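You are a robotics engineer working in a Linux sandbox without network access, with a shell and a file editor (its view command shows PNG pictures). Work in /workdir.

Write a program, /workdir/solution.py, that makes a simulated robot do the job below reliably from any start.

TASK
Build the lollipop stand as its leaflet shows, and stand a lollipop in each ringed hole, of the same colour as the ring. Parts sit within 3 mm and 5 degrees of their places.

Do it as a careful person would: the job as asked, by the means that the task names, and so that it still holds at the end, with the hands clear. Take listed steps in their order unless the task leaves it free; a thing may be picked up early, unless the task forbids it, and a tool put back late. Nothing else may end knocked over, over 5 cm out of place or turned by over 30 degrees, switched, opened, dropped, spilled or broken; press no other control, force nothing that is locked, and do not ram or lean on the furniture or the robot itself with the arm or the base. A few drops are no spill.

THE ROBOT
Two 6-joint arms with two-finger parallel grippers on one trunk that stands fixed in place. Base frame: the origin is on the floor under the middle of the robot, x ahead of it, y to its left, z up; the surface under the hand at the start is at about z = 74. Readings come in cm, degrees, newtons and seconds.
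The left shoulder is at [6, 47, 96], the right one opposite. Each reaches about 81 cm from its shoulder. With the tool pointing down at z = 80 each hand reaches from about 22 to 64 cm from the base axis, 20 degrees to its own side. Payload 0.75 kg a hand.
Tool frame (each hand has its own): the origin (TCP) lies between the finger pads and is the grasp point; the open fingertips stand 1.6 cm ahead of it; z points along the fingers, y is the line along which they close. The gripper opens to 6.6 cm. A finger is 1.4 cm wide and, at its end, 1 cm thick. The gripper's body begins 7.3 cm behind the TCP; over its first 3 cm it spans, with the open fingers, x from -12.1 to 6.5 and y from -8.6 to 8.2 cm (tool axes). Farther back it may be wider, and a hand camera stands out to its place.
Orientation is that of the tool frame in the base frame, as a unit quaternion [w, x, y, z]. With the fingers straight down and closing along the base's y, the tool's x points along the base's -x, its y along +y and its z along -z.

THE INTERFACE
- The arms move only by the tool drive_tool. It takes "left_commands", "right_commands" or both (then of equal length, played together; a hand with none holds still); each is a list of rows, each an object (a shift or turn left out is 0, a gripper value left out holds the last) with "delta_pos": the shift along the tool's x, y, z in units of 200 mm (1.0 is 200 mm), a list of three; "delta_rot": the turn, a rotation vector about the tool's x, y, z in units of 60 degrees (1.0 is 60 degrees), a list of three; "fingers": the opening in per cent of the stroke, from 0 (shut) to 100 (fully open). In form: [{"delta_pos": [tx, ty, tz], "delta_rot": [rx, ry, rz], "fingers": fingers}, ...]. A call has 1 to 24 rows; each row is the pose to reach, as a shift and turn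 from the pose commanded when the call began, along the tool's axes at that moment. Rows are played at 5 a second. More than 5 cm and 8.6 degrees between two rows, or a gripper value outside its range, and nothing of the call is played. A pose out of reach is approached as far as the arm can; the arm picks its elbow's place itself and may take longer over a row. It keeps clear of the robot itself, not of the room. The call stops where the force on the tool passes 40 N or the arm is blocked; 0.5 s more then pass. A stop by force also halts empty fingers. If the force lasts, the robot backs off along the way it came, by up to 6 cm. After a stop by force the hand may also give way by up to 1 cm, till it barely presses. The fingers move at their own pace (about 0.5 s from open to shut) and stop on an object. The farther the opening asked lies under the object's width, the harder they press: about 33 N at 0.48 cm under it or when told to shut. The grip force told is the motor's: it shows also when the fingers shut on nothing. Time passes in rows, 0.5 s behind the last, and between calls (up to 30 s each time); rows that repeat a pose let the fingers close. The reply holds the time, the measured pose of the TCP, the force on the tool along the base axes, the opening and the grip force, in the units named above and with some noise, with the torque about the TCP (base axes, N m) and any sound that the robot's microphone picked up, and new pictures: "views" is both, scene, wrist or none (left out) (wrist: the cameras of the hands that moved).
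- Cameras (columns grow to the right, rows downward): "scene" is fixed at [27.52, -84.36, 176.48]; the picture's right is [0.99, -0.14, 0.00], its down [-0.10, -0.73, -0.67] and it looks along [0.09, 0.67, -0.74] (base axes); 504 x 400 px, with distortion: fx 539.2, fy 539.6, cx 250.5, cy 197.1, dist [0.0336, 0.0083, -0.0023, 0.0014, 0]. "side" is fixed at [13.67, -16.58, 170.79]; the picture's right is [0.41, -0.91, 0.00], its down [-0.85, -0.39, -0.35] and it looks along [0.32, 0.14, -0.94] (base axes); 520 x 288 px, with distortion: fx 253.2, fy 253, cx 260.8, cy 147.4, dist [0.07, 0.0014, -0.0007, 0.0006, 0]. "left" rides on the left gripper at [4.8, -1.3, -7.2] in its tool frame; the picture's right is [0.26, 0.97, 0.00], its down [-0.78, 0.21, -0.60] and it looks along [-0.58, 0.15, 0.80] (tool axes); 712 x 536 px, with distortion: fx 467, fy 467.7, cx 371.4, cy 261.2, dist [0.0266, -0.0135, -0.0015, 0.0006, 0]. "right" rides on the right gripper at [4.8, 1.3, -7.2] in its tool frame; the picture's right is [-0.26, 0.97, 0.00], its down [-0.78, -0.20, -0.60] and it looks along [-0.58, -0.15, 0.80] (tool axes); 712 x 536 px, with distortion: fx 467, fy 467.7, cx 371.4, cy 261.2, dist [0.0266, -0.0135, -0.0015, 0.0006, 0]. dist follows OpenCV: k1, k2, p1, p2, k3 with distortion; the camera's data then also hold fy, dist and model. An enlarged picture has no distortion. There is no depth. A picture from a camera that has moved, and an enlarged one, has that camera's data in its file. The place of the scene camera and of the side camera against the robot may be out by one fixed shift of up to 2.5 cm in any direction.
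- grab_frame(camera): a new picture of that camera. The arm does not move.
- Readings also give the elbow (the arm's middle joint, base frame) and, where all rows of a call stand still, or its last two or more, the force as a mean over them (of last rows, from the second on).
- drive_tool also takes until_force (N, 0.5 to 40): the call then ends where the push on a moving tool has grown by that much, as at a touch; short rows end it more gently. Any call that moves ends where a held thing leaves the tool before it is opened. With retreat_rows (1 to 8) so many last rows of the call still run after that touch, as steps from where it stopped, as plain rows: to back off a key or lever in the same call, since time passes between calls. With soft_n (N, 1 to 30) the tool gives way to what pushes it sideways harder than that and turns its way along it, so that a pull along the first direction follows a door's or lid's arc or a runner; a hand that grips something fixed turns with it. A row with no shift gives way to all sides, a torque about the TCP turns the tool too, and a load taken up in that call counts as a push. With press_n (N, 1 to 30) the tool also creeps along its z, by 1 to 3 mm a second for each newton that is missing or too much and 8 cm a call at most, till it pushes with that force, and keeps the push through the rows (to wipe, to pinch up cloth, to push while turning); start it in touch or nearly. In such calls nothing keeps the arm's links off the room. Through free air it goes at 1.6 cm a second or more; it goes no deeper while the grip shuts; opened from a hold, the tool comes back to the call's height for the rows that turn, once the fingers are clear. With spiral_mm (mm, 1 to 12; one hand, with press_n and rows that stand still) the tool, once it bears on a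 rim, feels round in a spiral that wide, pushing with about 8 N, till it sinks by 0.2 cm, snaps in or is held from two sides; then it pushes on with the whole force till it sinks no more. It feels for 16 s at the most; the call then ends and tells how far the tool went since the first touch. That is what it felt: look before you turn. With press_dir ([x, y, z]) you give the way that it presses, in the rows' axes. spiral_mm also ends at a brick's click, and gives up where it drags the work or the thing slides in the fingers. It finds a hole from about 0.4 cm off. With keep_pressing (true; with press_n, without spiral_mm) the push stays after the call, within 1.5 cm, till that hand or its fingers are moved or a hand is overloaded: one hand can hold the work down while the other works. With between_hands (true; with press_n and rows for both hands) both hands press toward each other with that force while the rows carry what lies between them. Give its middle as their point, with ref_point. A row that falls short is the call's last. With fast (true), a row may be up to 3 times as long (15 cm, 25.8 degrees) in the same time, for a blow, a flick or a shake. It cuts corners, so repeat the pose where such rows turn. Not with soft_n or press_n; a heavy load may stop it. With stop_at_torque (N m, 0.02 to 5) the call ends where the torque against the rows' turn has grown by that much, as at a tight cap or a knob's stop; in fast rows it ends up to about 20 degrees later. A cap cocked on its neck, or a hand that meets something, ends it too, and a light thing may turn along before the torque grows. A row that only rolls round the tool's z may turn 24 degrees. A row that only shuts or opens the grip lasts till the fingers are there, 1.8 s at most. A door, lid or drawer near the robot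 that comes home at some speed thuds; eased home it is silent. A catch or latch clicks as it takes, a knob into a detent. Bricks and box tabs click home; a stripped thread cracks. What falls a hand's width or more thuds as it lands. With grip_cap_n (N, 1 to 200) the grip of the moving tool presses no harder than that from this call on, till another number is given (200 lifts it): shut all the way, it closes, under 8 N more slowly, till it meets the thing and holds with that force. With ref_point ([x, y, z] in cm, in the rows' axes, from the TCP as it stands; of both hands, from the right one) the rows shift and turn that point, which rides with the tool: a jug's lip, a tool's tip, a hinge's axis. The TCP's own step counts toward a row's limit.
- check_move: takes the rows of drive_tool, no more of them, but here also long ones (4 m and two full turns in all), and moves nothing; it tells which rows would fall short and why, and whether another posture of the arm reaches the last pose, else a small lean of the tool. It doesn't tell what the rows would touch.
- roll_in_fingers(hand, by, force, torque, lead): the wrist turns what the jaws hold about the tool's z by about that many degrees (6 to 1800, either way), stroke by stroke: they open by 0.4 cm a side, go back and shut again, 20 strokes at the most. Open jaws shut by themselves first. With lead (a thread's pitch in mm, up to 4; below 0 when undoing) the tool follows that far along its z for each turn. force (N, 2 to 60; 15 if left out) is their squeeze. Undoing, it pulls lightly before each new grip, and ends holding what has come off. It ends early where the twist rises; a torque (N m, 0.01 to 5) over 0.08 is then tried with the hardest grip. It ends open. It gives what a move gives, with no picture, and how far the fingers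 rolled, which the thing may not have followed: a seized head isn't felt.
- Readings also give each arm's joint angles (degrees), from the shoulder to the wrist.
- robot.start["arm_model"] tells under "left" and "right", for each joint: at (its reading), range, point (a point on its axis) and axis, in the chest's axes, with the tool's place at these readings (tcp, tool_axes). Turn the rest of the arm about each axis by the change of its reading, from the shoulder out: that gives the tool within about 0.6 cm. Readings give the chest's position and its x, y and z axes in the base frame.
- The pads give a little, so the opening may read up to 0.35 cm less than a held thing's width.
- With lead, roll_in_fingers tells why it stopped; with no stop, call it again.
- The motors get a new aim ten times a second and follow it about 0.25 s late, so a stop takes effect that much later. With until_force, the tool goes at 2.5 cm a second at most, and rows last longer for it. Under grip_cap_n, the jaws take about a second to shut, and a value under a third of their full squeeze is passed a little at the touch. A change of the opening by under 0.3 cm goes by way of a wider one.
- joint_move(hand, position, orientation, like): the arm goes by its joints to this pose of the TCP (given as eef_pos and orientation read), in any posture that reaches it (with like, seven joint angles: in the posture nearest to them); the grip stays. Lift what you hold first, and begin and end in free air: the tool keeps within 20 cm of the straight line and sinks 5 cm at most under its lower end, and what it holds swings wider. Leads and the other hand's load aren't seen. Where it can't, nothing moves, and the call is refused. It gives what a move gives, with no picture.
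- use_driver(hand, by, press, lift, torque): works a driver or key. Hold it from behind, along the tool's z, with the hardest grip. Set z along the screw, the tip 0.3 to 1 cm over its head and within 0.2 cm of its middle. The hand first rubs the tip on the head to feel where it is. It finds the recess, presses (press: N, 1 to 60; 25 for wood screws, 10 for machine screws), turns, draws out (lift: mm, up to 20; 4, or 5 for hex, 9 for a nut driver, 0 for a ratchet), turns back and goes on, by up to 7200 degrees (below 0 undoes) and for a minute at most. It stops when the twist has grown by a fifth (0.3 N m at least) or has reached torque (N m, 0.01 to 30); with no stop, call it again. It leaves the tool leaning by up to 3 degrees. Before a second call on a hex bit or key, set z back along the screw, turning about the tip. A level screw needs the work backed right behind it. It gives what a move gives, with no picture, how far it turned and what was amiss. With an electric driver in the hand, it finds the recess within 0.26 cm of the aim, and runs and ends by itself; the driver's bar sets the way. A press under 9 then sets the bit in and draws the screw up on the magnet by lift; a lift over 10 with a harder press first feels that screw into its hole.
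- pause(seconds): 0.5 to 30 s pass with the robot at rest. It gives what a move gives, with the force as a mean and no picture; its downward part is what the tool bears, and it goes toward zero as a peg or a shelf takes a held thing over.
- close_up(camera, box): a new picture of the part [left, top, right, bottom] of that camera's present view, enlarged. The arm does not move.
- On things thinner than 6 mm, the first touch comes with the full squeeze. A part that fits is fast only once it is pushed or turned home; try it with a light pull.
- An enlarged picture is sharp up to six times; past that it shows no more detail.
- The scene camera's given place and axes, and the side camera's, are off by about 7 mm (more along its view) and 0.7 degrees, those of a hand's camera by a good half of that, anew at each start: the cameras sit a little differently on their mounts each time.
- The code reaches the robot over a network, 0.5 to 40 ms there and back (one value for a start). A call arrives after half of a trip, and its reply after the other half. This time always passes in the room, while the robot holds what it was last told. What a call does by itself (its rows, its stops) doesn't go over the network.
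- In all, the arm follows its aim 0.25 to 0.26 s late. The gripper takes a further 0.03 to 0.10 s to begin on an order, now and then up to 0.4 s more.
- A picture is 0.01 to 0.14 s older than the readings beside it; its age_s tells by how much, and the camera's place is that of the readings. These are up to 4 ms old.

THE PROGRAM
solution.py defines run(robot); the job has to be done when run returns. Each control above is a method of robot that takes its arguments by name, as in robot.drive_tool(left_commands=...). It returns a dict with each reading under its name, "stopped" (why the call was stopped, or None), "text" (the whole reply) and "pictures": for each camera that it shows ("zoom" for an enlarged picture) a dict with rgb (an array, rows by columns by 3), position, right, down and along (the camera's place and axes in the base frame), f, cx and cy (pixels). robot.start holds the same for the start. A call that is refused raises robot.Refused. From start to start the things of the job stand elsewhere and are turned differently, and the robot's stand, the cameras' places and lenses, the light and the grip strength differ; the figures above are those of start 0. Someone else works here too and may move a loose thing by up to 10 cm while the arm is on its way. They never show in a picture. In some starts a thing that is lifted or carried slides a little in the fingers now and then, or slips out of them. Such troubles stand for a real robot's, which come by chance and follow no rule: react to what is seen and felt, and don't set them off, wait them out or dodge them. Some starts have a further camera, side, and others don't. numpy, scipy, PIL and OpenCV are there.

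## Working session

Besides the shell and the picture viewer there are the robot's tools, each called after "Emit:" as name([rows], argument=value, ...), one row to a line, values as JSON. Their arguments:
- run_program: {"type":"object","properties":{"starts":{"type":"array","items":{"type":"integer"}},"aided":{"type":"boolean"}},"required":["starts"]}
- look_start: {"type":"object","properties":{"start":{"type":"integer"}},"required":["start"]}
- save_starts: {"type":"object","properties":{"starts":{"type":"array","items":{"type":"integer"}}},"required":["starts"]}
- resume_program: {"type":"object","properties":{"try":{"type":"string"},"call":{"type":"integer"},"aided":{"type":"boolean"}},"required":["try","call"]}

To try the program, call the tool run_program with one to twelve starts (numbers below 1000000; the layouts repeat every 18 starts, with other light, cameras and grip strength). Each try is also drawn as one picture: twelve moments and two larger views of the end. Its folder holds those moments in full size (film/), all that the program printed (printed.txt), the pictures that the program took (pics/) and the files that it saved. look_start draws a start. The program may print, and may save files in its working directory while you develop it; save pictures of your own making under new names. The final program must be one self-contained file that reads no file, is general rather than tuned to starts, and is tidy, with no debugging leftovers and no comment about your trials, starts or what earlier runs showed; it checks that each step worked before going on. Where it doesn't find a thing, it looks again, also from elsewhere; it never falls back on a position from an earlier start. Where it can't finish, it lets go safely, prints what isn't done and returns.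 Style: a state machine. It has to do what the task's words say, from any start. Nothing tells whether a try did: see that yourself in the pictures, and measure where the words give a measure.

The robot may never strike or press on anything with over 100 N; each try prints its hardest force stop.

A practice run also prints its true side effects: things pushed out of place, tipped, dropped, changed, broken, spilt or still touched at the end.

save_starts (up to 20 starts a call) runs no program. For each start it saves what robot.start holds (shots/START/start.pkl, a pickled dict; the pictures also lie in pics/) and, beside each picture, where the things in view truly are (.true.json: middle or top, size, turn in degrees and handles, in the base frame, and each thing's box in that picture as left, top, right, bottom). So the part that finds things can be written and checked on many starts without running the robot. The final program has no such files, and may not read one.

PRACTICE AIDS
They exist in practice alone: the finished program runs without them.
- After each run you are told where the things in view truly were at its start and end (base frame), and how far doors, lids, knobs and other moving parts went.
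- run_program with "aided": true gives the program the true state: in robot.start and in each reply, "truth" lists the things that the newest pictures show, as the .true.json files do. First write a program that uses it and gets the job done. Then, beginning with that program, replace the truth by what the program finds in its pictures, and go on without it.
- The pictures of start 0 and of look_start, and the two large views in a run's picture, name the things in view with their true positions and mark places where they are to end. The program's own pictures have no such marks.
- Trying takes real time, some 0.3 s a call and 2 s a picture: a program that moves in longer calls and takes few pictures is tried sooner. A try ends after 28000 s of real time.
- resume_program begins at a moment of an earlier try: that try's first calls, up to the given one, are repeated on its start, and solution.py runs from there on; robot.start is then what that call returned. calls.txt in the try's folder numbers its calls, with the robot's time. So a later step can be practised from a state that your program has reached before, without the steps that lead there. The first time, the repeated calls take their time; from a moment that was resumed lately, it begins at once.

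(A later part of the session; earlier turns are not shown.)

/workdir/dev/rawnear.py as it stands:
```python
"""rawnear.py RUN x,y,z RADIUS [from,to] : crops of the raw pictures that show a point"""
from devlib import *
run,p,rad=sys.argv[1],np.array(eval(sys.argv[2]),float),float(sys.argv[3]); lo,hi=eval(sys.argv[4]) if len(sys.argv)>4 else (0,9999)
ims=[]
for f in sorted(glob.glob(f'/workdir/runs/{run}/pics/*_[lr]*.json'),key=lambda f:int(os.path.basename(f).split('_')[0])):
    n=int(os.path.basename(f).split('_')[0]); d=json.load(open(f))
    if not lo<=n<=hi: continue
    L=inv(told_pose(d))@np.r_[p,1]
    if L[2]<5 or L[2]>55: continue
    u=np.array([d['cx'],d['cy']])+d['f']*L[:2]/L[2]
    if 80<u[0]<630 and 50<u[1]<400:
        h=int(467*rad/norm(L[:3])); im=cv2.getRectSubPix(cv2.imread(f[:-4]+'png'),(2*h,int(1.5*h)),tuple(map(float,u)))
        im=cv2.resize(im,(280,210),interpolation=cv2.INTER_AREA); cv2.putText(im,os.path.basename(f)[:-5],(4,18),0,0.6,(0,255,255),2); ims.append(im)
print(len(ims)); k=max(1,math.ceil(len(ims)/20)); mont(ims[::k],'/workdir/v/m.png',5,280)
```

```bash
cd /workdir; cat src/e_parts.py
```

```text
# ---------------------------------------------------------------- the parts

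TABLE = 74.0
RING_RADIUS = 1.35
FULL_GAP = 6.6
PAD = 0.65  # how far the middle of the finger pads lies ahead of the tool's origin
SPINS = pose(rz(np.arange(0, 360, 10)))


def rod_edges(name, cue, eye, radius, low, high, count, ends):
    """The silhouette of a rod along z: its two sides and the named ends."""
    axes = rz(heading(eye))
    spread = math.degrees(math.acos(min(radius / max(norm(eye[:2]), 1e-6), 1)))
    edges, count = [], math.ceil(count * min(1.3 * norm(unit(eye)[:2]), 1))
    for side in (-1, 1):
        outward = axes @ rz(side * spread)[:, 0]
        edges.append(line_edge(name, cue, radius * outward + low * UP, radius * outward + high * UP, outward, count))
    for z, sense in ((low, -1), (high, 1)):
        if z in ends:
            span = (spread, 360 - spread) if (eye[2] - z) * sense > 0 else (-spread, spread)
            edges.append(arc_edge(ends[z], cue, z * UP, radius, round(4 + 12 * radius), axes, span))
            edges[-1].outward = edges[-1].outward + sense * UP
    return edges


def passes_rod(eye, points, radius, low, high):
    """Whether the lines of sight to the points go through a rod along z."""
    rays = points - eye
    limits = np.sort((np.array([low, high]) - eye[2]) / (rays[:, 2:] + 1e-9), 1)
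    nearest = -rays[:, :2] @ eye[:2] / (np.sum(rays[:, :2] ** 2, 1) + 1e-9)
    return norm(eye[:2] + rays[:, :2] * np.clip(nearest, *limits.T)[:, None]) < radius


def pitch(direction):
    """How far a direction in the tool frame is turned from the fingers toward the side that the camera looks at."""
    return np.degrees(np.arctan2(-direction[..., 0], direction[..., 2]))


@dataclass
class Hold:
    """A way to hold a part."""
    points: list  # where the pads may take it
    width: float
    opening: float
    cost: float = 0.0
    skew: float = 3.5  # how far the closing line may be from square
    depth: float = PAD  # how far ahead of the tool's origin the point lies
    banks: tuple = (0,)  # how the closing line may slope
    for_seat: bool = True
    across: tuple = (1, 0, 0)  # the closing line on a part with flat faces
    dip: float = 0.0  # how far the fingers then go on, to bear on what lies before them

    @property
    def release(self):
        return self.width + 1.1

    def is_filled(self, gap):
        return max(self.width - 0.6, 0.08) < gap < self.width + 0.4


# the fingers that nudge a part: shut beside it, shut and bearing on it, or open about a lollipop's head
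PUSHING = Hold([], 0.0, 0.0, banks=(0, -12, 12, -24, 24))
DRAGGING, ROLLING = Hold([], 0.0, 0.0, dip=1.6), Hold([], 2.64, 3.0)


class Part:
    """A thing on the table: where it is, how it looks, the room that it takes and how it is held.

    `turns` leave it the same, and `resting` is how it lies on a level. It goes into its seat by `depth`,
    of which it may slide the last `drop` by itself. With `telling` outline points in view, it should be seen.
    """
    blocks, holds, turns, depth, drop, resting, telling = (), (), np.eye(4)[None], 0.0, 0.0, None, 100
    pushes = ((1, 0), (2, 1.5), (5, 2))  # downward and wiggling forces with which it is coaxed home
    ends = ()  # where it may be pushed

    def __init__(self, name):
        self.name, self.pose = name, None

    def skew(self, closing, hold):
        """How far a closing line, given in the part's frame, is from square to its faces."""
        return 90 - np.abs(90 - angle_between(closing, hold.across))

    def grips(self, at, hold):
        """Its poses in the tool frame for all the ways to take it by a hold. Flat faces are taken squarely."""
        at = at if isinstance(self, Rod) else levelled(at)
        level_axis = at[:3, np.argmin(np.abs(at[2, :2]))]
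        azimuth, lean, bank = grid(heading(level_axis) + np.arange(0, 360, 10), np.arange(-72, 73, 4), hold.banks)
        R = np.swapaxes(tool_axes(azimuth, lean, 180) @ rx(bank), 1, 2) @ at[:3, :3]
        R = R[self.skew(R[:, 1], hold) < hold.skew]
        return np.concatenate([pose(R, hold.depth * UP - R @ point) for point in np.array(hold.points)])

    def eased(self):
        """The pose into which the fingers are to push it as they shut, so that it comes away freely."""
        return self.pose

    def settled(self, helds, hold):
        """Its poses in the tool frame once the fingers have shut on it."""
        return shift(z=-0.6 * hold.dip) @ helds

    def nudges(self):
        """The ways to shift it as it lies: a hold, the fingertips' starts, heading and sweep, and its new pose."""
        for end, slant, sweep in itertools.product(self.ends, (0, 25, -25), (3.5, 5.5, 8, 12)):
            end, inward = apply(self.pose, end), -self.pose[:3, :3] @ end
            if abs(unit(inward)[2]) < 0.3:
                way, travel = rz(heading(inward) + slant)[:, 0], sweep - 0.7
                turn = rz(-slant * travel / (2 * norm(inward)))
                goal = pose(turn, end + travel * way - turn @ end) @ self.pose
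                yield PUSHING, (end - 1.8 * way - UP)[None], heading(way), sweep, goal

    def refit(self, views, guess, covariance, hinge):
        """Fits the part near a guess; it may have swung about the z axis of a hinge."""
        swings = range(-18, 19, 6)
        fits = [fit_outline(self.outline, views, guess, covariance, (16, 10, 6, 4, 3), start=start)
                for start in hinge @ pose(rz(swings)) @ inv(hinge) @ guess]
        return fits[np.argmax([fit.matched() - 0.15 * abs(swing) for fit, swing in zip(fits, swings)])]

    def is_located(self, fit):
        """Whether a fit tells its pose well enough to take it."""
        return self.is_seen(fit)

    def is_unmoved(self, fit, earlier):
        """Whether a fit matches about as much of what is in view as an earlier one did."""
        return fit.matched() > 0.4 * earlier.share() * fit.seen() - 6

    def is_standing(self):
        return self.pose is not None and self.pose[2, 2] > 0.9

    def solids(self, at=None):
        return [block(self.pose if at is None else at, *sizes) for sizes in self.blocks]

    def spheres(self):
        """Spheres (x, y, z, radius) that stand for the part while it is carried."""
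        rows = []
        for *spans, radius in self.blocks:
            size = max(radius, 0.7)
            inset = size - radius
            steps = [np.linspace(a + inset, b - inset, math.ceil((b - a) / 2.5) + 1) if b - a > 2 * inset
                     else [(a + b) / 2] for a, b in spans]
            rows += [(*point, size) for point in itertools.product(*steps)]
        return np.array(rows)


class Board(Part):
    """A drilled board; its frame lies in the middle of the top, x toward the back, y to the left."""
    size, rings, holes = (), {}, ()

    def __init__(self, name):
        super().__init__(name)
        x, y = self.size[0] / 2, self.size[1] / 2
        self.blocks = (((-x, x), (-y, y), (-self.size[2], 0), 0.0),)
        self.edges = [arc_edge(colour, colour, np.r_[xy, 0], RING_RADIUS, 36) for colour, xy in self.rings.items()]
        self.edges += self.rim(0)

    def rim(self, z):
        x, y, edges = self.size[0] / 2, self.size[1] / 2, []
        for s in (-1, 1):
            edges.append(line_edge('rim', 'light', (s * x, -y, z), (s * x, y, z), (s, 0, 0), 40))
            edges.append(line_edge('rim', 'light', (-x, s * y, z), (x, s * y, z), (0, s, 0), round(4 * x)))
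        return edges

    def outline(self, eye):
        return self.edges

    def landmarks(self):
        return apply(self.pose, np.vstack([edge.points[::12] for edge in self.edges]))

    def is_seen(self, fit):
        return (fit.matched(*self.rings) > 40 and fit.share(*self.rings) > 0.5
                and fit.matched('rim') > 20 and fit.share('rim') > 0.4)


class Base(Board):
    size = (12.0, 22.0, 2.6)
    rings = {'orange': (-3.7, -7.5), 'green': (-3.7, -2.5), 'yellow': (-3.7, 2.5), 'red': (-3.7, 7.5)}
    holes = ((3.5, 8.6), (3.5, -8.6))


class Shelf(Board):
    size = (4.8, 20.4, 1.8)
    rings = {'pink': (-0.8, -5.0), 'blue': (-0.8, 0.0), 'purple': (-0.8, 5.0)}
    holes = ((0.0, 8.6), (0.0, -8.6))
    slot = (1.5, 0.0)
    depth, resting, ends = 1.5, shift(z=1.8), ((0, 10.2, -0.9), (0, -10.2, -0.9))
    holds = [Hold([(0, y, -0.55) for y in (0, -2.5, 2.5, -5, 5)], 4.8, opening, cost)
             for opening, cost in ((6.4, 0), (5.5, 1.5))]
    holds += [Hold([(0, y, -0.9) for y in ys], 4.8, 5.8, cost, depth=1.1, for_seat=False)
              for ys, cost in (((0, -3, 3, -6, 6), 2), ((-7.5, 7.5, -9, 9), 4))]

    def outline(self, eye):
        z = -self.size[2]
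        if eye[2] > z / 2:
            return self.edges
        return self.rim(z) + [arc_edge('hole', 'light', np.r_[xy, z], -0.55, 16) for xy in self.holes]

    def is_seen(self, fit):
        return super().is_seen(fit) or fit.matched('hole') > 10 and fit.share('rim') > 0.5

    def refit(self, views, guess, covariance, hinge):
        """Its underside does not tell one end from the other, so it may prove to be the other way round."""
        fit, turned = (Part.refit(self, views, at, covariance, hinge) for at in (guess, guess @ pose(rz(180))))
        return turned if turned.matched(*self.rings) > fit.matched(*self.rings) + 20 else fit

    def grip_cost(self, held):
        return (norm(held[:, :3, 3] - PAD * UP) / 3.5) ** 2 + (pitch(-held[:, :3, 2]) / 50) ** 2


class Rod(Part):
    """A part that is round about its z axis."""
    turns, telling = SPINS, 50

    def skew(self, closing, hold):
        return np.abs(90 - angle_between(closing, UP))


class Post(Rod):
    """A rod with a pin at each end; its frame lies in its middle, z along it."""
    radius, half, pin_radius, pin = 1.0, 3.5, 0.5, 1.5
    blocks = (((0, 0), (0, 0), (-2.8, 2.8), 1.05), ((0, 0), (0, 0), (-4.6, 4.6), 0.5))
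    depth, resting, turns = 1.5, pose(ry(90), UP), np.concatenate([SPINS, SPINS @ pose(rx(180))])
    ends = ((0, 0, 5), (0, 0, -5))
    holds = [Hold([(0, 0, 2.0), (0, 0, -2.0)], 2.0, opening, cost) for opening, cost in ((3.7, 0), (2.7, 1.5))]
    holds += [Hold([(0, 0, z) for z in (0, 2.5, -2.5)], 2.0, 3.0, 2.5, depth=1.15, banks=(0, -12, 12), for_seat=False),
              Hold([(0, 0, 4.4), (0, 0, -4.4)], 1.0, 1.9, 4, depth=1.2, banks=(0, -12, 12, -24, 24), for_seat=False)]

    def grip_cost(self, held):
        return ((pitch(held[:, :3, 3] - PAD * UP) - 20) / 70) ** 2

    def outline(self, eye):
        end = self.half + self.pin - 0.05
        body = rod_edges('body', 'wood', eye, self.radius, -self.half, self.half, 24,
                         {-self.half: 'shoulder', self.half: 'shoulder'})
        pins = rod_edges('pin', 'wood', eye, self.pin_radius, self.half, end, 6, {end: 'pin'})
        pins += rod_edges('pin', 'wood', eye, self.pin_radius, -end, -self.half, 6, {-end: 'pin'})
        return ([edge.without(passes_rod(eye, edge.points, self.pin_radius + 0.1, -end, end)) for edge in body]
                + [edge.without(passes_rod(eye, edge.points, self.radius + 0.1, -self.half, self.half))
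                   for edge in pins])

    def is_seen(self, fit):
        return fit.matched() > 20 and fit.share() > 0.45


class Sign(Part):
    """A printed panel with a tab below; its frame lies in the middle of the panel's lower edge, x toward the back."""
    half_width, height, half_tab, tab, half_thickness = 7.0, 10.6, 3.0, 1.7, 0.15
    blocks = (((0, 0), (-6.9, 6.9), (0.1, 10.5), 0.15), ((0, 0), (-2.9, 2.9), (-1.6, 0), 0.15))
    depth, drop, pushes = 1.45, 0.2, ((0, 0), (1, 1), (3, 1.5))
    holds = [Hold([(0, y, 8.6) for y in (0, -2.5, 2.5, -5, 5)], 0.3, 4.5),
             Hold([(0, 0, -1.1)], 6.0, FULL_GAP, depth=2.2, for_seat=False, across=(0, 1, 0), dip=1.2)]
    straddle = Hold([(0, y, 10.0) for y in (0, -2.5, 2.5)], 0.3, 5.0)
    pivot = shift(z=depth / 2 - tab)  # about which it rocks in a slot

    def eased(self):
        """Lifted as it leans, its tab would jam in the slot."""
        return levelled(self.pose @ self.pivot) @ inv(self.pivot) if self.is_standing() else self.pose

    def nudges(self):
        """It may be dragged by a point that lies on the table."""
        starts = apply(self.pose, np.stack(grid([0], (-4.5, 0, 4.5), (2, 8.5)), -1))
        starts = starts[starts[:, 2] < TABLE + 1.3]
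        for azimuth, sweep in itertools.product(range(0, 360, 30), (6, 13)) if len(starts) else ():
            yield DRAGGING, starts, azimuth, sweep, pose(p=sweep * rz(azimuth)[:, 0]) @ self.pose

    def grip_cost(self, held):
        return ((pitch(-held[:, :3, 2]) - 20) / 70) ** 2 + (apply(inv(held), [PAD * UP])[:, 0, 1] / 4) ** 2

    def outline(self, eye):
        w, h, t, d = self.half_width, self.height, self.half_tab, -self.tab
        lines = [('top', (-w, h), (w, h), (0, 1), 40), ('tab', (-t, d), (t, d), (0, -1), 18)]
        for s in (-1, 1):
            lines += [('side', (s * w, 0), (s * w, h), (s, 0), 30), ('foot', (s * t, 0), (s * w, 0), (0, -1), 12),
                      ('tab', (s * t, d), (s * t, 0), (s, 0), 5)]
        edges = []
        for name, a, b, outward, count in lines:
            facing = (eye[1:] - a) @ outward > 0
            x = self.half_thickness * np.sign(eye[0]) * (-1 if facing else 1)
            edges.append(line_edge(name, 'print', (x, *a), (x, *b), (x, *outward), count))
        return edges

    def is_seen(self, fit):
        return fit.matched() > 40 and fit.share('top', 'side', 'foot') > 0.4

    def is_unmoved(self, fit, earlier):
        """From straight above, only its top may show."""
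        return super().is_unmoved(fit, earlier) or fit.matched('top') > 20 and fit.share('top') > 0.9


class Lollipop(Rod):
    """Its frame lies in the middle of the head, z pointing away from the stick."""
    radius, stick_radius, neck, length = 1.36, 0.19, 2.6, 7.5
    blocks = (((0, 0), (0, 0), (0, 0), 1.35), ((0, 0), (0, 0), (-7.3, -2), 0.25))
    depth, drop, resting, pushes = 1.45, 0.3, pose(ry(-81.2), 1.35 * UP), ((0, 0), (0, 1))
    holds = [Hold([(0, 0, 0)], 2.64, 4.3, 0, 42), Hold([(0, 0, 0)], 2.64, 3.3, 1.5, 42),
             Hold([(0, 0, 0)], 2.64, 3.3, 2.5, 50, 0.9, (0, -12, 12), False),
             Hold([(0, 0, z) for z in (-3.3, -4.4, -5.5)], 0.38, 1.4, 2.5, 4, 1.1, (0, -8, 8, -16, 16), False),
             Hold([(0, 0, z) for z in (-3.8, -5.2)], 0.38, 2.6, 4, 46, 1.1, (0, -10, 10), False)]

    def __init__(self, colour):
        super().__init__(colour + ' lollipop')
        self.colour = colour

    def grip_cost(self, held):
        """The hand's own camera has to see the tip, between the fingers and past the head."""
        angle, skew = pitch(-held[:, :3, 2]), np.abs(held[:, 1, 2])
        is_tip_shown = (angle > 58) & (angle < 100) & (skew < 0.2)
        return np.where(is_tip_shown, ((angle - 74) / 16) ** 2 + (skew / 0.15) ** 2, np.inf)

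    def settled(self, helds, hold):
        """Pads that shut on the stick turn it square."""
        if hold.width > 1:
            return helds
        along = unit(helds[..., :3, 2] * [1, 0, 1])
        across = np.broadcast_to((0, 1, 0), along.shape)
        point = inv(helds)[..., 2, :] @ (0, 0, hold.depth, 1)
        R = np.stack([np.cross(across, along), across, along], -1)
        return pose(R, hold.depth * UP - along * point[..., None])

    def rolled(self, way):
        """Its pose after its head is pushed along the table; the tip trails."""
        stick = -self.length * self.pose[:3, 2]
        return pose(rz(heading(stick - way) - heading(stick)) @ self.pose[:3, :3], self.pose[:3, 3] + way)

    def nudges(self):
        for azimuth, sweep in itertools.product(range(0, 360, 15), (1.5, 2.3, 3.5)):
            yield ROLLING, self.pose[None, :3, 3], azimuth, sweep, self.rolled((sweep - 0.5) * rz(azimuth)[:, 0])

    def sink(self, solids):
        """Lets the stick of a lying lollipop come down until it meets the table or one of the solids."""
        head, stick = self.pose[:3, 3], -self.pose[:3, 2]
        for angle in np.arange(angle_between(stick, -UP), 45, -0.5):
            lower = pose(rz(heading(stick)) @ ry(-angle), head)
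            points = apply(lower, np.outer(np.linspace(-2, -self.length, 20), UP))
            if points[-1, 2] < TABLE + self.stick_radius or clearance(points, 0, solids) <= 0:
                break
            self.pose = lower

    def head_outline(self, eye):
        share = min(self.radius ** 2 / (eye @ eye), 0.9)
        return [arc_edge('head', self.colour, eye * share, self.radius * math.sqrt(1 - share), 48,
                         turn_onto(UP, unit(eye)))]

    def outline(self, eye):
        head = self.head_outline(eye)[0]
        stick = rod_edges('stick', 'plain', eye, self.stick_radius, -self.length, -self.neck - 0.2, 20,
                          {-self.length: 'tip'})
        return [head.without(head.points[:, 2] < -0.8 * self.radius),
                *(edge.without(self.is_covered(eye, edge.points)) for edge in stick)]

    def is_covered(self, eye, points):
        """Whether the head or the wrapper's neck lies on the lines of sight to the points."""
        behind_head = norm(np.cross(unit(points - eye), eye)) < self.radius + 0.05
        return behind_head | passes_rod(eye, points, 0.5, -self.neck, -1)

    def stick_evidence(self, views, head, directions, margin):
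        """How well the pictures show a coloured neck, and a stick, that go from the head in each direction."""
        steps = np.r_[1.8, 2.2, np.linspace(3.0, 7.0, 9), [self.length] * 3]
        beyond = np.r_[np.zeros(12), margin, 2 * margin]
        weights = np.array([[1, 1] + [0] * 12, [0, 0] + [1] * 9 + [2, -2, -1]]).T
        total, count = np.array([0.5, 0]), np.array([1, 3])
        for view in views:
            eye = view.at[:3, 3]
            points = head + directions[:, None] * steps[:, None]
            across = unit(np.cross(directions, head - eye))[:, None]
            points += np.cross(unit(points - eye), across) * beyond[:, None]
            (middle, seen), *sides = (view.colours_at(points + k * margin * across) for k in (0, -1, 1))
            evidence = np.clip(np.minimum(*(stands_out(middle, side, 'plain') for side, _ in sides)), 0, 1)
            evidence[:, :2] = likeness(*hue_saturation(middle[:, :2]), self.colour)
            seen &= norm(np.cross(unit(points - eye), head - eye)) > self.radius + 0.1
            total = total + (evidence * seen) @ weights
            count = count + seen @ np.maximum(weights, 0)
        return (total / count).T

    def refit(self, views, guess, covariance, hinge):
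        """Fits the head, then the stick. On the table the stick keeps its slope, which one view does not tell."""
        asides = np.stack(grid((0, -1.3, 1.3), (0, -1.3, 1.3), [0]), -1) @ views[0].at[:3, :3].T
        fits = (fit_outline(self.head_outline, views, guess, covariance, (28, 16, 9, 5, 3), start=start)
                for start in pose(p=asides) @ guess)
        fit = max(fits, key=Fit.matched)
        if self.is_standing():
            return fit
        head, stick, play = fit.pose[:3, 3], -guess[:3, 2], 8 if self.pose is None else 0
        across = unit(np.cross(hinge[:3, 2], stick))
        swing, sway = grid(np.arange(-36, 36.1, 0.75), np.arange(-play, play + 0.1, 0.5))
        directions = (rz(swing) @ ry(sway))[..., 0] @ np.array([stick, across, np.cross(stick, across)])
        scores = self.stick_evidence(views, head, directions, 0.33)[1] - (swing / 120) ** 2 - (sway / 25) ** 2
        guess = pose(turn_onto(stick, directions[np.argmax(scores)]) @ guess[:3, :3], head)
        covariance = doubt((0.1 + play / 4, 0.1 + play / 4, 2), 0.04, pose(guess[:3, :3].T @ hinge[:3, :3]))
        whole = fit_outline(self.outline, views, guess, covariance, (5, 4, 3))
        return whole if self.is_located(whole) else fit

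    def is_seen(self, fit, least_share=0.45):
        return fit.matched('head') > 12 and max(fit.share('head'), fit.share('stick')) > least_share

    def is_located(self, fit):
        return self.is_seen(fit) and (self.is_standing() or fit.matched('stick') >= 12)
```

```bash
cd /workdir; cat src/f_arm.py
```

```text
# ---------------------------------------------------------------- an arm

APPROACH, LIFT = 5.0, 4.0
FREE_PACE, CARRYING_PACE = (4.2, 7.5), (2.0, 6.0)  # the tool's shift and turn in a row
NO_LOAD = np.zeros((0, 4))
# joint travel that surely gets a joint through its friction, and how far a moving joint trails its command
JOINT_SLACK = np.array([0.8, 1.4, 1.2, 1.0, 0.9, 1.0])
JOINT_TRAIL = np.array([0.22, 0.5, 0.5, 0.25, 0.35, 0.45])
# how far each joint gives way, in degrees for a newton metre, and the weights it bears at elbow, wrist and tool
JOINT_GIVE = np.array([1.0, 0.25, 0.25, 1.0, 1.2, 2.0])
WEIGHTS = np.array([6.6, 5.1, 1.7])
# how far the joints' zeros, the arm's mounting and the camera's mounting may be out
ERROR_SPREAD = np.r_[[3.0] * 6, 0.4, 0.4, 0.01, [0.4] * 3, [0.4] * 3, [0.4] * 3]


class Setback(Exception):
    """A step did not work."""


class Arm:
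    """One arm with its gripper and camera. Joint angles are as read; poses are the calibrated, true ones."""

    def __init__(self, robot, name):
        start = robot.start
        self.robot, self.name, self.other = robot, name, None
        self.side = 1 if name == 'left' else -1
        self.geometry = start['arm_model'][name], np.array(start['chest position'])
        self.nominal = Chain(*self.geometry)
        self.take(start)
        self.command, self.in_step = self.read, False
        self.told_camera = inv(self.nominal.tool(self.read)) @ told_pose(self.picture)
        self.calibrate(np.zeros(len(ERROR_SPREAD)))
        self.gains = white_balance(self.picture['rgb'])
        self.lens = View(self.picture, np.eye(4), self.gains, self.camera, FULL_GAP)
        self.trail, self.lead, self.sense = np.zeros((2, 6)), np.zeros(6), np.ones(6)
        self.load = NO_LOAD

    def calibrate(self, errors):
        self.errors = errors
        self.chain = Chain(*self.geometry, errors[:12])
        self.camera = from_twist(errors[12:]) @ self.told_camera

    def take(self, reply):
        w, x, y, z = reply[self.name + '_orientation']
        told = pose(Rotation.from_quat([x, y, z, w]).as_matrix(), reply[self.name + '_eef_pos'])
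        self.read = self.nominal.joints(told)
        self.gap, self.posture = reply[self.name + '_finger_gap'], reply[self.name + '_joint angles']
        self.force = np.array(reply[self.name + '_wrist_force'])
        self.picture = reply['pictures'].get(self.name) if reply.get('pictures') else None

    @property
    def tool(self):
        return self.chain.tool(self.read)

    def view(self):
        if self.picture is None:
            self.picture = self.robot.grab_frame(camera=self.name)['pictures'][self.name]
        view = View(self.picture, self.tool @ self.camera, self.gains, self.camera, self.gap)
        view.arm, view.joints, self.picture = self.name, self.read, None
        return view

    # -- what it can reach

    def strain(self, q):
        """How awkward a posture is: 0 at ease, infinite beyond what the arm does well."""
        room = np.minimum(q - self.chain.low, self.chain.high - q).min(-1)
        elbow, wrist = q[..., 2] - self.chain.bend, q[..., 4]
        margins = np.stack([(room - 2) / 18, (elbow - 20) / 35, (wrist - 12) / 20, (108 - wrist) / 15], -1)
        strain = np.sum(np.maximum(1 - margins, 0) ** 2, -1)
        return np.where(np.all(margins > 0, -1), strain, np.inf)

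    def spheres(self, q, gap=None, load=None):
        """Centres and radii of spheres that fill the arm and what it holds."""
        elbow, wrist, T = self.chain.links(q)
        hand = np.vstack([hand_spheres(self.gap if gap is None else gap), self.load if load is None else load])
        links = [wrist + t * (elbow - wrist) for t in (0.15, 0.3, 0.45, 0.6, 0.8, 1.0)]
        links += [elbow + t * (self.chain.shoulder - elbow) for t in (0.2, 0.4, 0.6)]
        centres = np.concatenate([apply(T, hand[:, :3]), np.stack(links, -2)], -2)
        return centres, np.r_[hand[:, 3], [4.5] * len(links)]

    def solid(self, q=None):
        """The arm as an obstacle to the other one."""
        return Cloud(*self.spheres(self.read if q is None else q))

    def rate(self, poses, solids, gap=None, load=None):
        """Joint angles, strain and clearance for tool poses."""
        q = self.chain.joints(poses)
        strain = self.strain(q)
        room = np.full(strain.shape, -np.inf)
        within = np.isfinite(strain)
        if within.any():
            room[within] = clearance(*self.spheres(q[within], gap, load), solids)
        return q, strain, room

    def access(self, poses, solids, gap, least=0.1):
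        """The cost of using tool poses, coming along the fingers and going straight up; infinite where it can't."""
        costs = np.zeros(poses.shape[:-2])
        for weight, back, up in ((1, 0, 0), (0.3, APPROACH, 0), (0.3, 0, LIFT), (0.1, APPROACH / 2, 0)):
            left = np.isfinite(costs)
            _, strain, room = self.rate(shift(z=up) @ poses[left] @ shift(z=-back), solids, gap, NO_LOAD)
            costs[left] += weight * np.where(room > least, strain + 2 * np.clip(1 - room, 0, 1) ** 2, np.inf)
        return costs

    def cheapest(self, poses, costs, solids, gap):
        """The least sum of the given cost and that of access, and the index of the pose that has it."""
        bounds = (costs + self.strain(self.chain.joints(poses))).ravel()
        order, best = np.argsort(bounds), (np.inf, 0)
        for first in range(0, min(len(order), 6000), 150):
            batch = order[first:first + 150]
            if not bounds[batch[0]] < best[0]:
                break
            sums = costs.ravel()[batch] + self.access(poses.reshape(-1, 4, 4)[batch], solids, gap)
            best = min(best, (sums.min(), batch[np.argmin(sums)]))
        return best[0], np.unravel_index(best[1], costs.shape)

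    # -- moving

    def order_for(self, q):
        """The tool pose to command so that the joints, sagging under the arm's weight, come to rest at q."""
        elbow, wrist, T = self.nominal.links(q[..., None, :] + 0.01 * np.eye(7, 6))
        energy = np.stack([elbow[..., 2], wrist[..., 2], T[..., 2, 3]], -1) @ WEIGHTS / 100
        return self.nominal.tool(q + JOINT_GIVE * (energy[..., :6] - energy[..., 6:]) / math.radians(0.01))

    def divide(self, path, pace=FREE_PACE):
        """The joint path after its first point, cut into pieces short enough for a row."""
        pieces, (step, turn) = [], pace
        for a, b in zip(path, path[1:]):
            count = 1
            while True:
                T = self.nominal.tool(np.linspace(a, b, count + 1))
                twists = to_twist(inv(T[:-1]) @ T[1:])
                excess = max(norm(twists[:, :3]).max() / turn, norm(twists[:, 3:]).max() / step,
                             np.abs(b - a).max() / count / 12)
                if excess <= 1:
                    break
                count = math.ceil(count * excess)
            pieces.extend(np.linspace(a, b, count + 1)[1:])
        return np.array(pieces)

    def play(self, path, gap=None, look=False):
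        """Commands the joints along a path; a stop on the way is a setback."""
        steps = self.divide([self.command, *path])
        for first in range(0, len(steps), 24):
            part = steps[first:first + 24]
            twists = to_twist(inv(self.order_for(self.command)) @ self.order_for(part))
            rows = [{'delta_pos': (x[3:] / 20).tolist(), 'delta_rot': (x[:3] / 60).tolist()} for x in twists]
            if gap is not None:
                rows[0]['fingers'] = float(np.clip(100 * gap / FULL_GAP, 0, 100))
            views = 'wrist' if look and first + 24 >= len(steps) else 'none'
            reply = self.call(self.robot.drive_tool, **{self.name + '_commands': rows}, views=views)
            stopped = reply['stopped'] or (np.abs(part[-1] - self.read).max() > 12 and 'it fell short')
            self.command = part[-1]
            if stopped or 'out of reach' in reply['text']:
                self.command, self.in_step = self.read, False
            if stopped:
                raise Setback(f'the {self.name} arm stopped ({stopped})')

    def call(self, control, **arguments):
        try:
            reply = control(**arguments)
        except self.robot.Refused as refusal:
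            raise Setback(f'a move of the {self.name} arm was refused ({refusal})') from None
        self.take(reply)
        self.other.take(reply)
        return reply

    def set_gap(self, gap):
        self.play([self.command] * 2, gap)

    def get_in_step(self):
        """At first and after a stop the commanded pose is uncertain; a joint move sets it anew."""
        T = self.order_for(self.read)
        x, y, z, w = Rotation.from_matrix(T[:3, :3]).as_quat()
        self.command = self.read
        self.call(self.robot.joint_move, hand=self.name, position=T[:3, 3].tolist(), orientation=[w, x, y, z],
                  like=list(self.posture))
        self.in_step = True

    def route(self, goal, solids, gap):
        """A joint path to the goal that keeps clear of the solids, lifting the hand on the way where needed."""
        def tightness(path):
            """By how much a path lacks the room that is wished for; infinite if it would touch something."""
            q = np.vstack([path[0], self.divide(path, CARRYING_PACE)])
            centres, radii = self.spheres(q, gap)
            room = clearance(centres, radii, solids)
            way = np.r_[0, np.cumsum(norm(np.diff(centres[:, 0], axis=0)))]
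            wished = np.minimum(np.minimum(room[0] + 0.15 * way, room[-1] + 0.15 * (way[-1] - way)) - 0.4, 2.5)
            within = np.all((q[1:] > self.chain.low + 1) & (q[1:] < self.chain.high - 1)) and q[1:, 4].min() > 8
            return np.max(wished - room) if within and np.all(room > np.minimum(wished, 0.3)) else np.inf

        def lifted(q, height):
            raised = self.chain.joints(shift(z=height) @ self.chain.tool(q))
            near = np.isfinite(self.strain(raised)) and np.abs(raised - q).max() < 60
            return raised if near else q + height * np.array([0, -1.3, 0.4, 0, 0, 0])

        def paths():
            yield [goal]
            for a, b in sorted(itertools.product((0, 4, 9, 16, 25), repeat=2), key=sum)[1:]:
                yield [lifted(self.command, a), lifted(goal, b), goal]
            for _ in range(150):
                a, b = lifted(self.command, chance.uniform(0, 20)), lifted(goal, chance.uniform(0, 20))
                yield [a, (a + b) / 2 + chance.normal([0, -20, 10, 0, 0, 0], [15, 12, 15, 20, 10, 30]), b, goal]

        chance, tried = np.random.default_rng(0), []
        for path in paths():
            tried.append((tightness([self.command, *path]), path))
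            if tried[-1][0] <= 0:
                break
        lack, path = min(tried, key=lambda entry: entry[0])
        if not np.isfinite(lack):
            raise Setback(f'the {self.name} arm has no clear way')
        return path

    def travel(self, goal, solids, gap=None, look=False):
        """Goes to a posture through free air, gently if it carries something, and eases off at the end."""
        pace = CARRYING_PACE if len(self.load) else FREE_PACE
        steps = self.divide([self.command, *self.route(goal, solids, max(self.gap, gap or 0))], pace)
        last = steps[-1] - (steps[-2] if len(steps) > 1 else self.command)
        self.play([*steps[:-1], *(steps[-1] - last * share for share in (0.35, 0.1, 0))], gap, look)
        if not self.in_step:
            self.get_in_step()
            self.play([goal] * 2, look=look)

    def joints(self, T):
        q = self.chain.joints(T)
        if not np.all((q > self.chain.low + 1) & (q < self.chain.high - 1)) or q[..., 4].min() < 6:
            raise Setback(f'a pose is out of the reach of the {self.name} arm')
        return q

    def slide(self, T, look=False):
        """Moves the tool along a straight line; the joints' friction is allowed for, but nothing is corrected."""
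        count = max(2, math.ceil(norm(T[:3, 3] - self.tool[:3, 3])))
        q = self.joints(np.array([blend(self.tool, T, t) for t in np.linspace(0, 1, count + 1)]))
        if np.abs(np.diff(q, axis=0)).max() > 40:
            raise Setback(f'the wrist of the {self.name} arm would flip')
        lead = JOINT_TRAIL * np.clip((q[-1] - q[0]) / 0.5, -1, 1)
        self.play([*(q[1:] + lead), q[-1] + lead], look=look)

    def arrive(self, T, back, learn=0.7, look=False):
        """Comes onto a pose from a little way back with every joint in motion, and learns how they trail.

        Returns whether it is in free air there; if not, it stops pressing on what it touches.
        """
        goal = self.joints(T)
        way = self.joints(pose(p=back) @ T) - goal
        self.sense = np.where(np.abs(way) > 0.2, np.sign(way), self.sense)
        side = (self.sense > 0).astype(int), np.arange(6)
        self.lead = self.trail[side] - self.sense * JOINT_TRAIL
        shares = np.array([(1, 1), (1, 1), (1, 1), (0.9, 0.5), (0.6, 0.2), (0.3, 0.07), (0.1, 0.02), (0, 0)])
        self.play(goal + self.lead + shares @ [way, self.sense * JOINT_SLACK], look=look)
        is_free, miss = norm(self.force) < 12, norm(self.tool[:3, 3] - T[:3, 3])
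        if not is_free:
            self.play([self.read] * 2, look=look)
        if miss > 1.2:
            raise Setback(f'something holds up the {self.name} hand')
        step = learn * is_free * np.clip(goal - self.read, -0.7, 0.7)
        self.trail[side] = np.clip(self.trail[side] + step, -1.5, 1.5)
        return is_free

    def glide(self, T):
        """Goes on slowly from an arrival to a pose nearby."""
        way = self.joints(T) - self.read
        trail = np.where(way > 0, self.trail[0], self.trail[1]) + JOINT_TRAIL * np.sign(way)
        lead = self.lead + np.minimum(np.abs(way) / 0.3, 1) * (trail - self.lead)
        self.play(self.read + lead + way * np.linspace(0, 1, 10)[:, None])

    def bear(self, T, forces, point):
        """Goes on from an arrival to a pose, and there bears on a point with one force after another."""
        goal = self.joints(T)
        moved = apply(self.chain.tool(goal + 0.01 * np.eye(6)) @ inv(T), [point])[:, 0] - point
        torques = np.asarray(forces, float) @ moved.T / math.radians(0.01) / 100
        self.play(goal + self.lead + JOINT_GIVE * torques)

    def pictures(self, poses, points):
        """For each tool pose and point, whether it is in the picture beside the open fingers."""
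        return self.lens.sample(self.lens.pixels(apply(inv(poses @ self.camera), points)))[1]

    def share_shown(self, poses, points, solids):
        """For each tool pose, the share of the points that its picture would show past the solids."""
        return np.mean(is_in_sight((poses @ self.camera)[:, :3, 3], points, solids) & self.pictures(poses, points), 1)

    def viewpoints(self, target, distance, leans, rolls=(0, 180)):
        """Tool poses from which the camera looks at the target."""
        ahead = heading(target - self.chain.shoulder)
        R = tool_axes(*grid(ahead + np.arange(-75, 76, 15), leans, rolls))
        sight = self.camera[:3, :3] @ unit([0, -0.12, 1])
        return pose(R, target - R @ (self.camera[:3, 3] + distance * sight))
```

```bash
cd /workdir/dev; rm -f ../v/m.png; python3 rawnear.py 076_start402 59,0.8,75 9 0,72
```

```text
17
```

View /workdir/v/m.png

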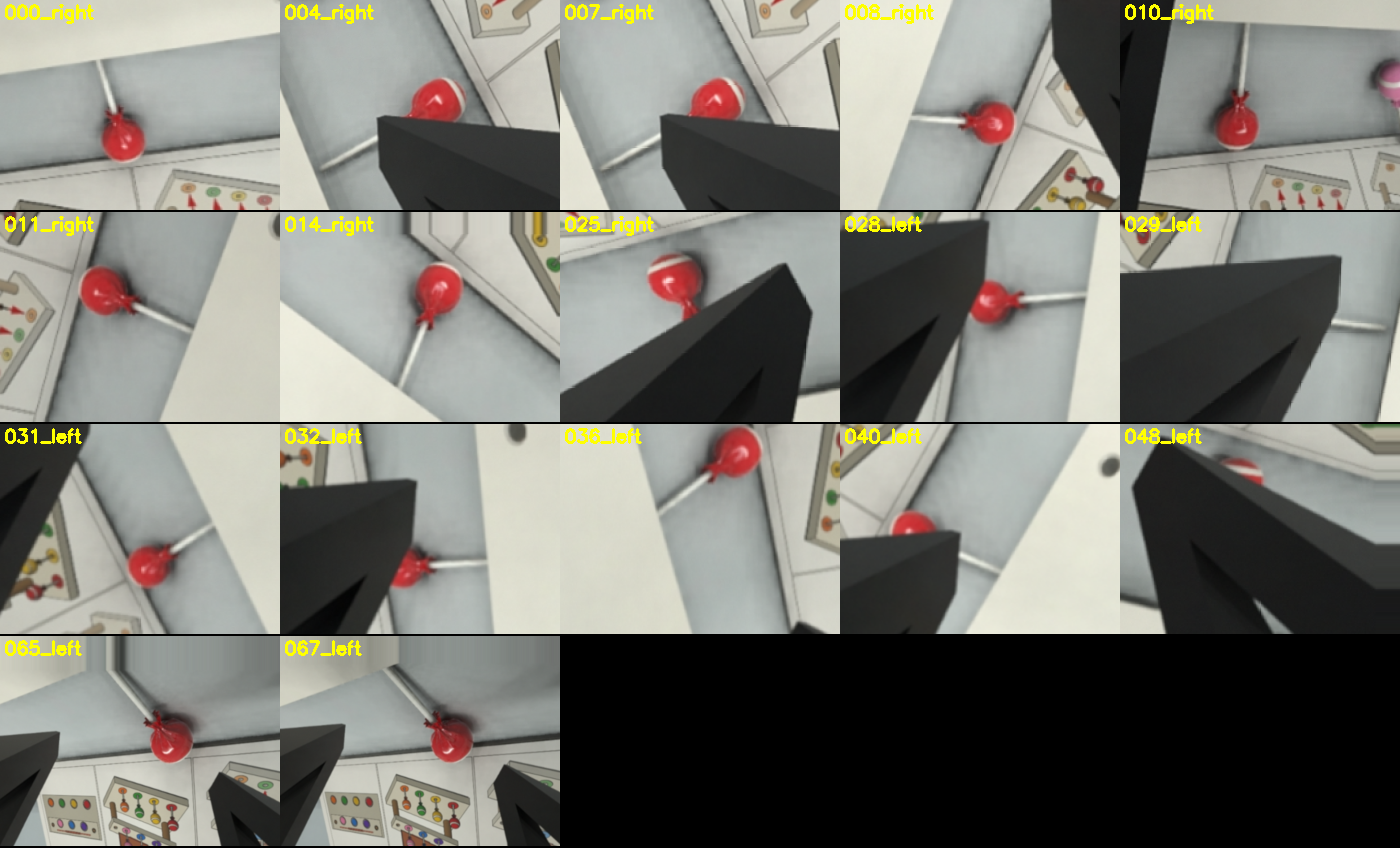

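```bash
cd /workdir; cat src/c_solids.py; grep -n "class TableMap" -A135 src/g_finding.py
```

```text
# ---------------------------------------------------------------- keeping clear

@dataclass
class Solid:
    """A box with rounded edges: all points within `radius` of the box of these half sizes."""
    frame: np.ndarray
    half: tuple
    radius: float = 0.0

    def distance(self, points):
        return norm(np.maximum(np.abs(apply(inv(self.frame), points)) - self.half, 0)) - self.radius


@dataclass
class Cloud:
    """A solid made of spheres."""
    centres: np.ndarray
    radii: np.ndarray

    def distance(self, points):
        return np.min(cdist(points, self.centres) - self.radii, 1)


class Relief:
    """The marked half-centimetre cells of a level grid, raised to a height."""

    def __init__(self, frame, mask, height):
        self.frame, self.height = frame, height
        self.gaps = np.clip(cv2.distanceTransform(np.uint8(~mask), cv2.DIST_L2, 5) / 2 - 0.25, 0, 50)

    def distance(self, points):
        x, y, z = np.moveaxis(apply(inv(self.frame), points), -1, 0)
        row, column = (np.clip(np.rint(2 * v), 0, n - 1).astype(int) for v, n in zip((y, x), self.gaps.shape))
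        return np.hypot(self.gaps[row, column], np.maximum(z - self.height, 0))


def block(frame, xs, ys, zs, radius=0.0):
    low, high = np.array([xs, ys, zs], float).T
    return Solid(frame @ pose(p=(low + high) / 2), (high - low) / 2, radius)


def clearance(centres, radii, solids):
    """The least gap between sets of spheres (..., n, 3) and the solids."""
    points = centres.reshape(-1, 3)
    gaps = np.full(len(points), 50.0)
    for first, solid in itertools.product(range(0, len(points), 8000), solids):
        batch = slice(first, first + 8000)
        gaps[batch] = np.minimum(gaps[batch], solid.distance(points[batch]))
    return np.min(gaps.reshape(centres.shape[:-1]) - radii, -1)


def is_in_sight(eyes, points, solids):
    """For each eye and point, whether the line of sight is free of the solids."""
    ways = unit(eyes[:, None] - points)[:, :, None]
    distances = np.geomspace(0.7, 18, 16)
    return clearance(points[:, None] + ways * distances[:, None], 0.08 * distances, solids) > 0


def hand_spheres(gap):
    """Spheres (x, y, z, radius) that fill a gripper in its tool frame."""
    finger = ((1.1, 0.25, 0.5), (0.3, 0.6, 0.55), (-0.7, 0.8, 0.7), (-1.9, 1.05, 0.9), (-3.3, 1.35, 1.15),
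              (-5.0, 1.75, 1.35), (-6.6, 1.75, 1.35))
    pairs = list(itertools.product((-1, 1), repeat=2))
    spheres = [(sx * x, sy * (gap / 2 + r), z, r) for z, x, r in finger for sx, sy in pairs]
    spheres += [(sx * 1.5, sy * y, -8.8, 2.7) for y in (1.2, 3.6, 5.4, 7.0) for sx, sy in pairs]
    spheres += [(x, y, z, 2.9) for x, z in ((-10.3, -10.6), (-8.0, -11.5), (-5.5, -12.0)) for y in (-1.3, 1.3)]
    spheres += [(x, y, z, 1.6) for x, z in ((5.8, -8.2), (4.2, -9.0)) for y in (-1.4, 1.4)]
    spheres += [(-1.2, 0, -13, 4.6), (0, 0, -17, 4), (0, 0, -21, 4)]
    return np.array(spheres)
50:class TableMap:
51-    """Views laid over a grid of half-centimetre cells that covers the table around the base."""
52-
53-    def __init__(self, base, views, xs=(-20, 28), ys=(-52, 56)):
54-        self.views, self.tints = views, {}
55-        self.frame = base @ shift(xs[0], ys[0], TABLE - base[2, 3])
56-        x, y = np.meshgrid(np.arange(0, xs[1] - xs[0], 0.5), np.arange(0, ys[1] - ys[0], 0.5))
57-        self.points = apply(self.frame, np.stack([x, y, 0 * x], -1))
58-        picture, self.unseen = self.picture(1.5)
59-        self.level, self.coloured = picture.mean(-1) / np.median(picture.mean(-1)), hue_saturation(picture)[1] > 0.28
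60-        self.holders, self.leaflet = self.find_holders(), self.find_leaflet()
61-
62-    def place(self, cell, angle, height=0.0):
63-        return self.frame @ pose(rz(angle), (cell[0] / 2, cell[1] / 2, height))
64-
65-    def covers(self, points, margin=0.0):
66-        xy = apply(inv(self.frame), points)[..., :2]
67-        return np.all((xy > margin) & (xy < np.array(self.points.shape[1::-1]) / 2 - margin), -1)
68-
69-    def share_of(self, colour, heights):
70-        """For each cell, how far the views agree that the colour fills these heights above it."""
71-        total, count = 0, 0
72-        for height in heights:
73-            if height not in self.tints:
74-                colours, seen = map(np.array, zip(*(view.colours_at(self.points + height * UP) for view in self.views)))
75-                self.tints[height] = hue_saturation(colours[seen]), seen
76-            tints, seen = self.tints[height]
77-            alike = np.zeros(seen.shape, np.float32)
78-            alike[seen] = likeness(*tints, colour)
79-            total, count = total + alike.sum(0), count + seen.sum(0)
80-        return np.float32(total / (count + 0.5 * len(heights)))
81-
82-    def picture(self, height):
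83-        """The median colour of each cell, and the cells that no view shows."""
84-        layers = []
85-        for view in self.views:
86-            colours, seen = view.colours_at(self.points + height * UP)
87-            seen &= angle_between(view.at[:3, 3] - self.points, UP) < 52
88-            layers.append(np.where(seen[..., None], colours, np.nan))
89-        layers = np.sort(layers, 0)
90-        picture = np.take_along_axis(layers, np.sum(np.isfinite(layers), 0)[None] // 2, 0)[0]
91-        return np.where(np.isnan(picture), np.nanmedian(picture, (0, 1)), picture), np.isnan(picture[..., 0])
92-
93-    def matches(self, shares, length, width, rounding, count):
94-        """The best places (cell, angle) of an oblong with rounded corners whose shares exceed those around it."""
95-        half = math.ceil(math.hypot(length, width)) + 6
96-        offsets = np.stack(np.meshgrid(*[np.arange(-half, half + 1) / 2] * 2), -1)
97-        angles = np.arange(0, 180, min(40 / length, 5) if length > 2 * rounding else 180)
98-        responses = []
99-        for angle in angles:
100-            beyond = np.abs(offsets @ rz(angle)[:2, :2]) - np.array([length, width]) / 2 + rounding
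101-            outside = norm(np.maximum(beyond, 0)) - rounding
102-            inner, outer = outside <= 0, (outside > 0.7 * rounding) & (outside < 0.7 * rounding + 1.5)
103-            responses.append(cv2.filter2D(shares, -1, inner / inner.sum() - outer / outer.sum(),
104-                                          borderType=cv2.BORDER_CONSTANT))
105-        best, turns, found = np.max(responses, 0), np.argmax(responses, 0), []
106-        for _ in range(count):
107-            _, value, _, cell = cv2.minMaxLoc(best)
108-            if value > 0.15:
109-                found.append((cell, angles[turns[cell[::-1]]]))
110-            cv2.circle(best, cell, 6, 0, -1)
111-        return found
112-
113-    def strokes(self, colour, heights, length, width, count):
114-        return self.matches(self.share_of(colour, heights), length, width, width / 2, count)
115-
116-    def find_holders(self):
117-        darkness, holders = np.clip((0.8 - self.level) / 0.25, 0, 1 - 0.7 * self.coloured), []
118-        for size in HOLDERS:
119-            for cell, angle in self.matches(darkness, *size[:2], 0, 1):
120-                holders.append(Solid(self.place(cell, angle, size[2] / 2), np.array(size) / 2 + [0.1, 0.1, 0]))
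121-                darkness[holders[-1].distance(self.points) < 1] = 0
122-        return holders
123-
124-    def align_holder(self, sign):
125-        """The standing sign hides the back of its holder, but tells where that is all the better."""
126-        frame = self.holders[1].frame
127-        x, y, _ = apply(inv(sign), frame[:3, 3])
128-        if math.hypot(abs(x) - SLOT_IN_HOLDER, y) < 3.5:
129-            x, y, _ = apply(sign, (math.copysign(SLOT_IN_HOLDER, x), 0, 0))
130-            self.holders[1].frame = pose(rz(heading(sign[:3, 1])), (x, y, frame[2, 3]))
131-
132-    def is_over_holder(self, point):
133-        return any(holder.distance(np.r_[point[:2], TABLE + 1][None])[0] <= 0 for holder in self.holders)
134-
135-    def clutter(self, known):
136-        """Solids for what else is on the table, and a flat one for all that is not bare table."""
137-        apart, off_holders = (clearance(self.points[..., None, :], 0, solids) > 3 for solids in (known, self.holders))
138-        bulky = Relief(self.frame, smoothed(smoothed((self.unseen | self.coloured) & apart, 1, 4), 9, 6), 4.5)
139-        sweets = smoothed((self.level < 0.4) & apart & off_holders, 6, 6)
140-        trays = [block(self.place((x, y), 0), (-2.5, depth / 2 + 2.5), (-1.5, width / 2 + 1.5), (0, 5.3))
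141-                 for x, y, depth, width, _ in cv2.connectedComponentsWithStats(np.uint8(sweets))[2][1:] if x > 0]
142-        marked = Relief(self.frame, (self.unseen | smoothed((self.level < 0.7) | self.coloured, 5, 1)) & apart, 0)
143-        return [*self.holders, *trays, bulky, self.leaflet], marked
144-
145-    def find_leaflet(self):
146-        """The leaning leaflet, found by the foot and sides of its creamy paper; else a wall across the back."""
147-        picture, _ = self.picture(0.2)
148-        warmth = np.float32((picture[..., 0] - picture[..., 2]) / picture.mean(-1))
149-        sideways, backward = (np.clip((np.roll(warmth, -2, k) - np.roll(warmth, 2, k)) / 0.04, -1, 1) for k in (0, 1))
150-        cells, first = round(LEAFLET_WIDTH), round(0.6 * warmth.shape[1])
151-        side = np.roll(cv2.blur(sideways, (12, 3)), -8, 1)
152-        scores = cv2.blur(backward, (3, 2 * cells)) + 0.15 * (np.roll(side, cells, 0) - np.roll(side, -cells, 0))
153-        _, best, _, (column, row) = cv2.minMaxLoc(scores[:, first:-14])
154-        if best < 0.5:
155-            return block(self.place((first + 8, 0), 0), (0, 60), (-50, 150), (0, 27))
156-        foot, half = self.place((first + column - 1, row), 0), LEAFLET_WIDTH / 2 + 0.5
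157-        return block(foot @ pose(ry(LEAFLET_LEAN)), (0, 30), (-half, half), (0, 31))
158-
159-
160-def disc(diameter):
161-    return cv2.getStructuringElement(cv2.MORPH_ELLIPSE, (round(2 * diameter) | 1,) * 2)
162-
163-
164-def smoothed(mask, hole, speck):
165-    """A table mask without the holes and the specks of up to these widths."""
166-    closed = cv2.morphologyEx(np.uint8(mask), cv2.MORPH_CLOSE, disc(hole))
167-    return cv2.morphologyEx(closed, cv2.MORPH_OPEN, disc(speck)) > 0
168-
169-
170-def has_holder_risen(before, after, centre):
171-    """Whether a holder covers more of the table around a point in the later view."""
172-    x, y = np.meshgrid(*[np.arange(-15, 15, 0.5)] * 2)
173-    points = np.stack([centre[0] + x, centre[1] + y, np.full(x.shape, TABLE + HOLDERS[0][2])], -1)
174-    (old, was_seen), (new, is_seen) = before.colours_at(points), after.colours_at(points)
175-    return smoothed(was_seen & is_seen & (new.max(-1) < 0.7 * old.min(-1)), 0, 1).sum() > 60
176-
177-
178-def find_fallen(part, table, middles, centre):
179-    """Fits to a flat part that may lie aslant, with its centre near each of some level poses."""
180-    tilts = pose(rx([0, 15, -15, 0, 0]) @ ry([0, 0, 0, 15, -15]))
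181-    for middle in middles:
182-        views, guess = showing(table.views, middle[:3, 3], 5), middle @ inv(centre)
183-        for start in middle @ tilts @ inv(centre) if views else ():
184-            yield fit_outline(part.outline, views, guess, doubt(15, 2, centre), (30, 24, 16, 12, 8, 5, 3), start=start)
185-
```

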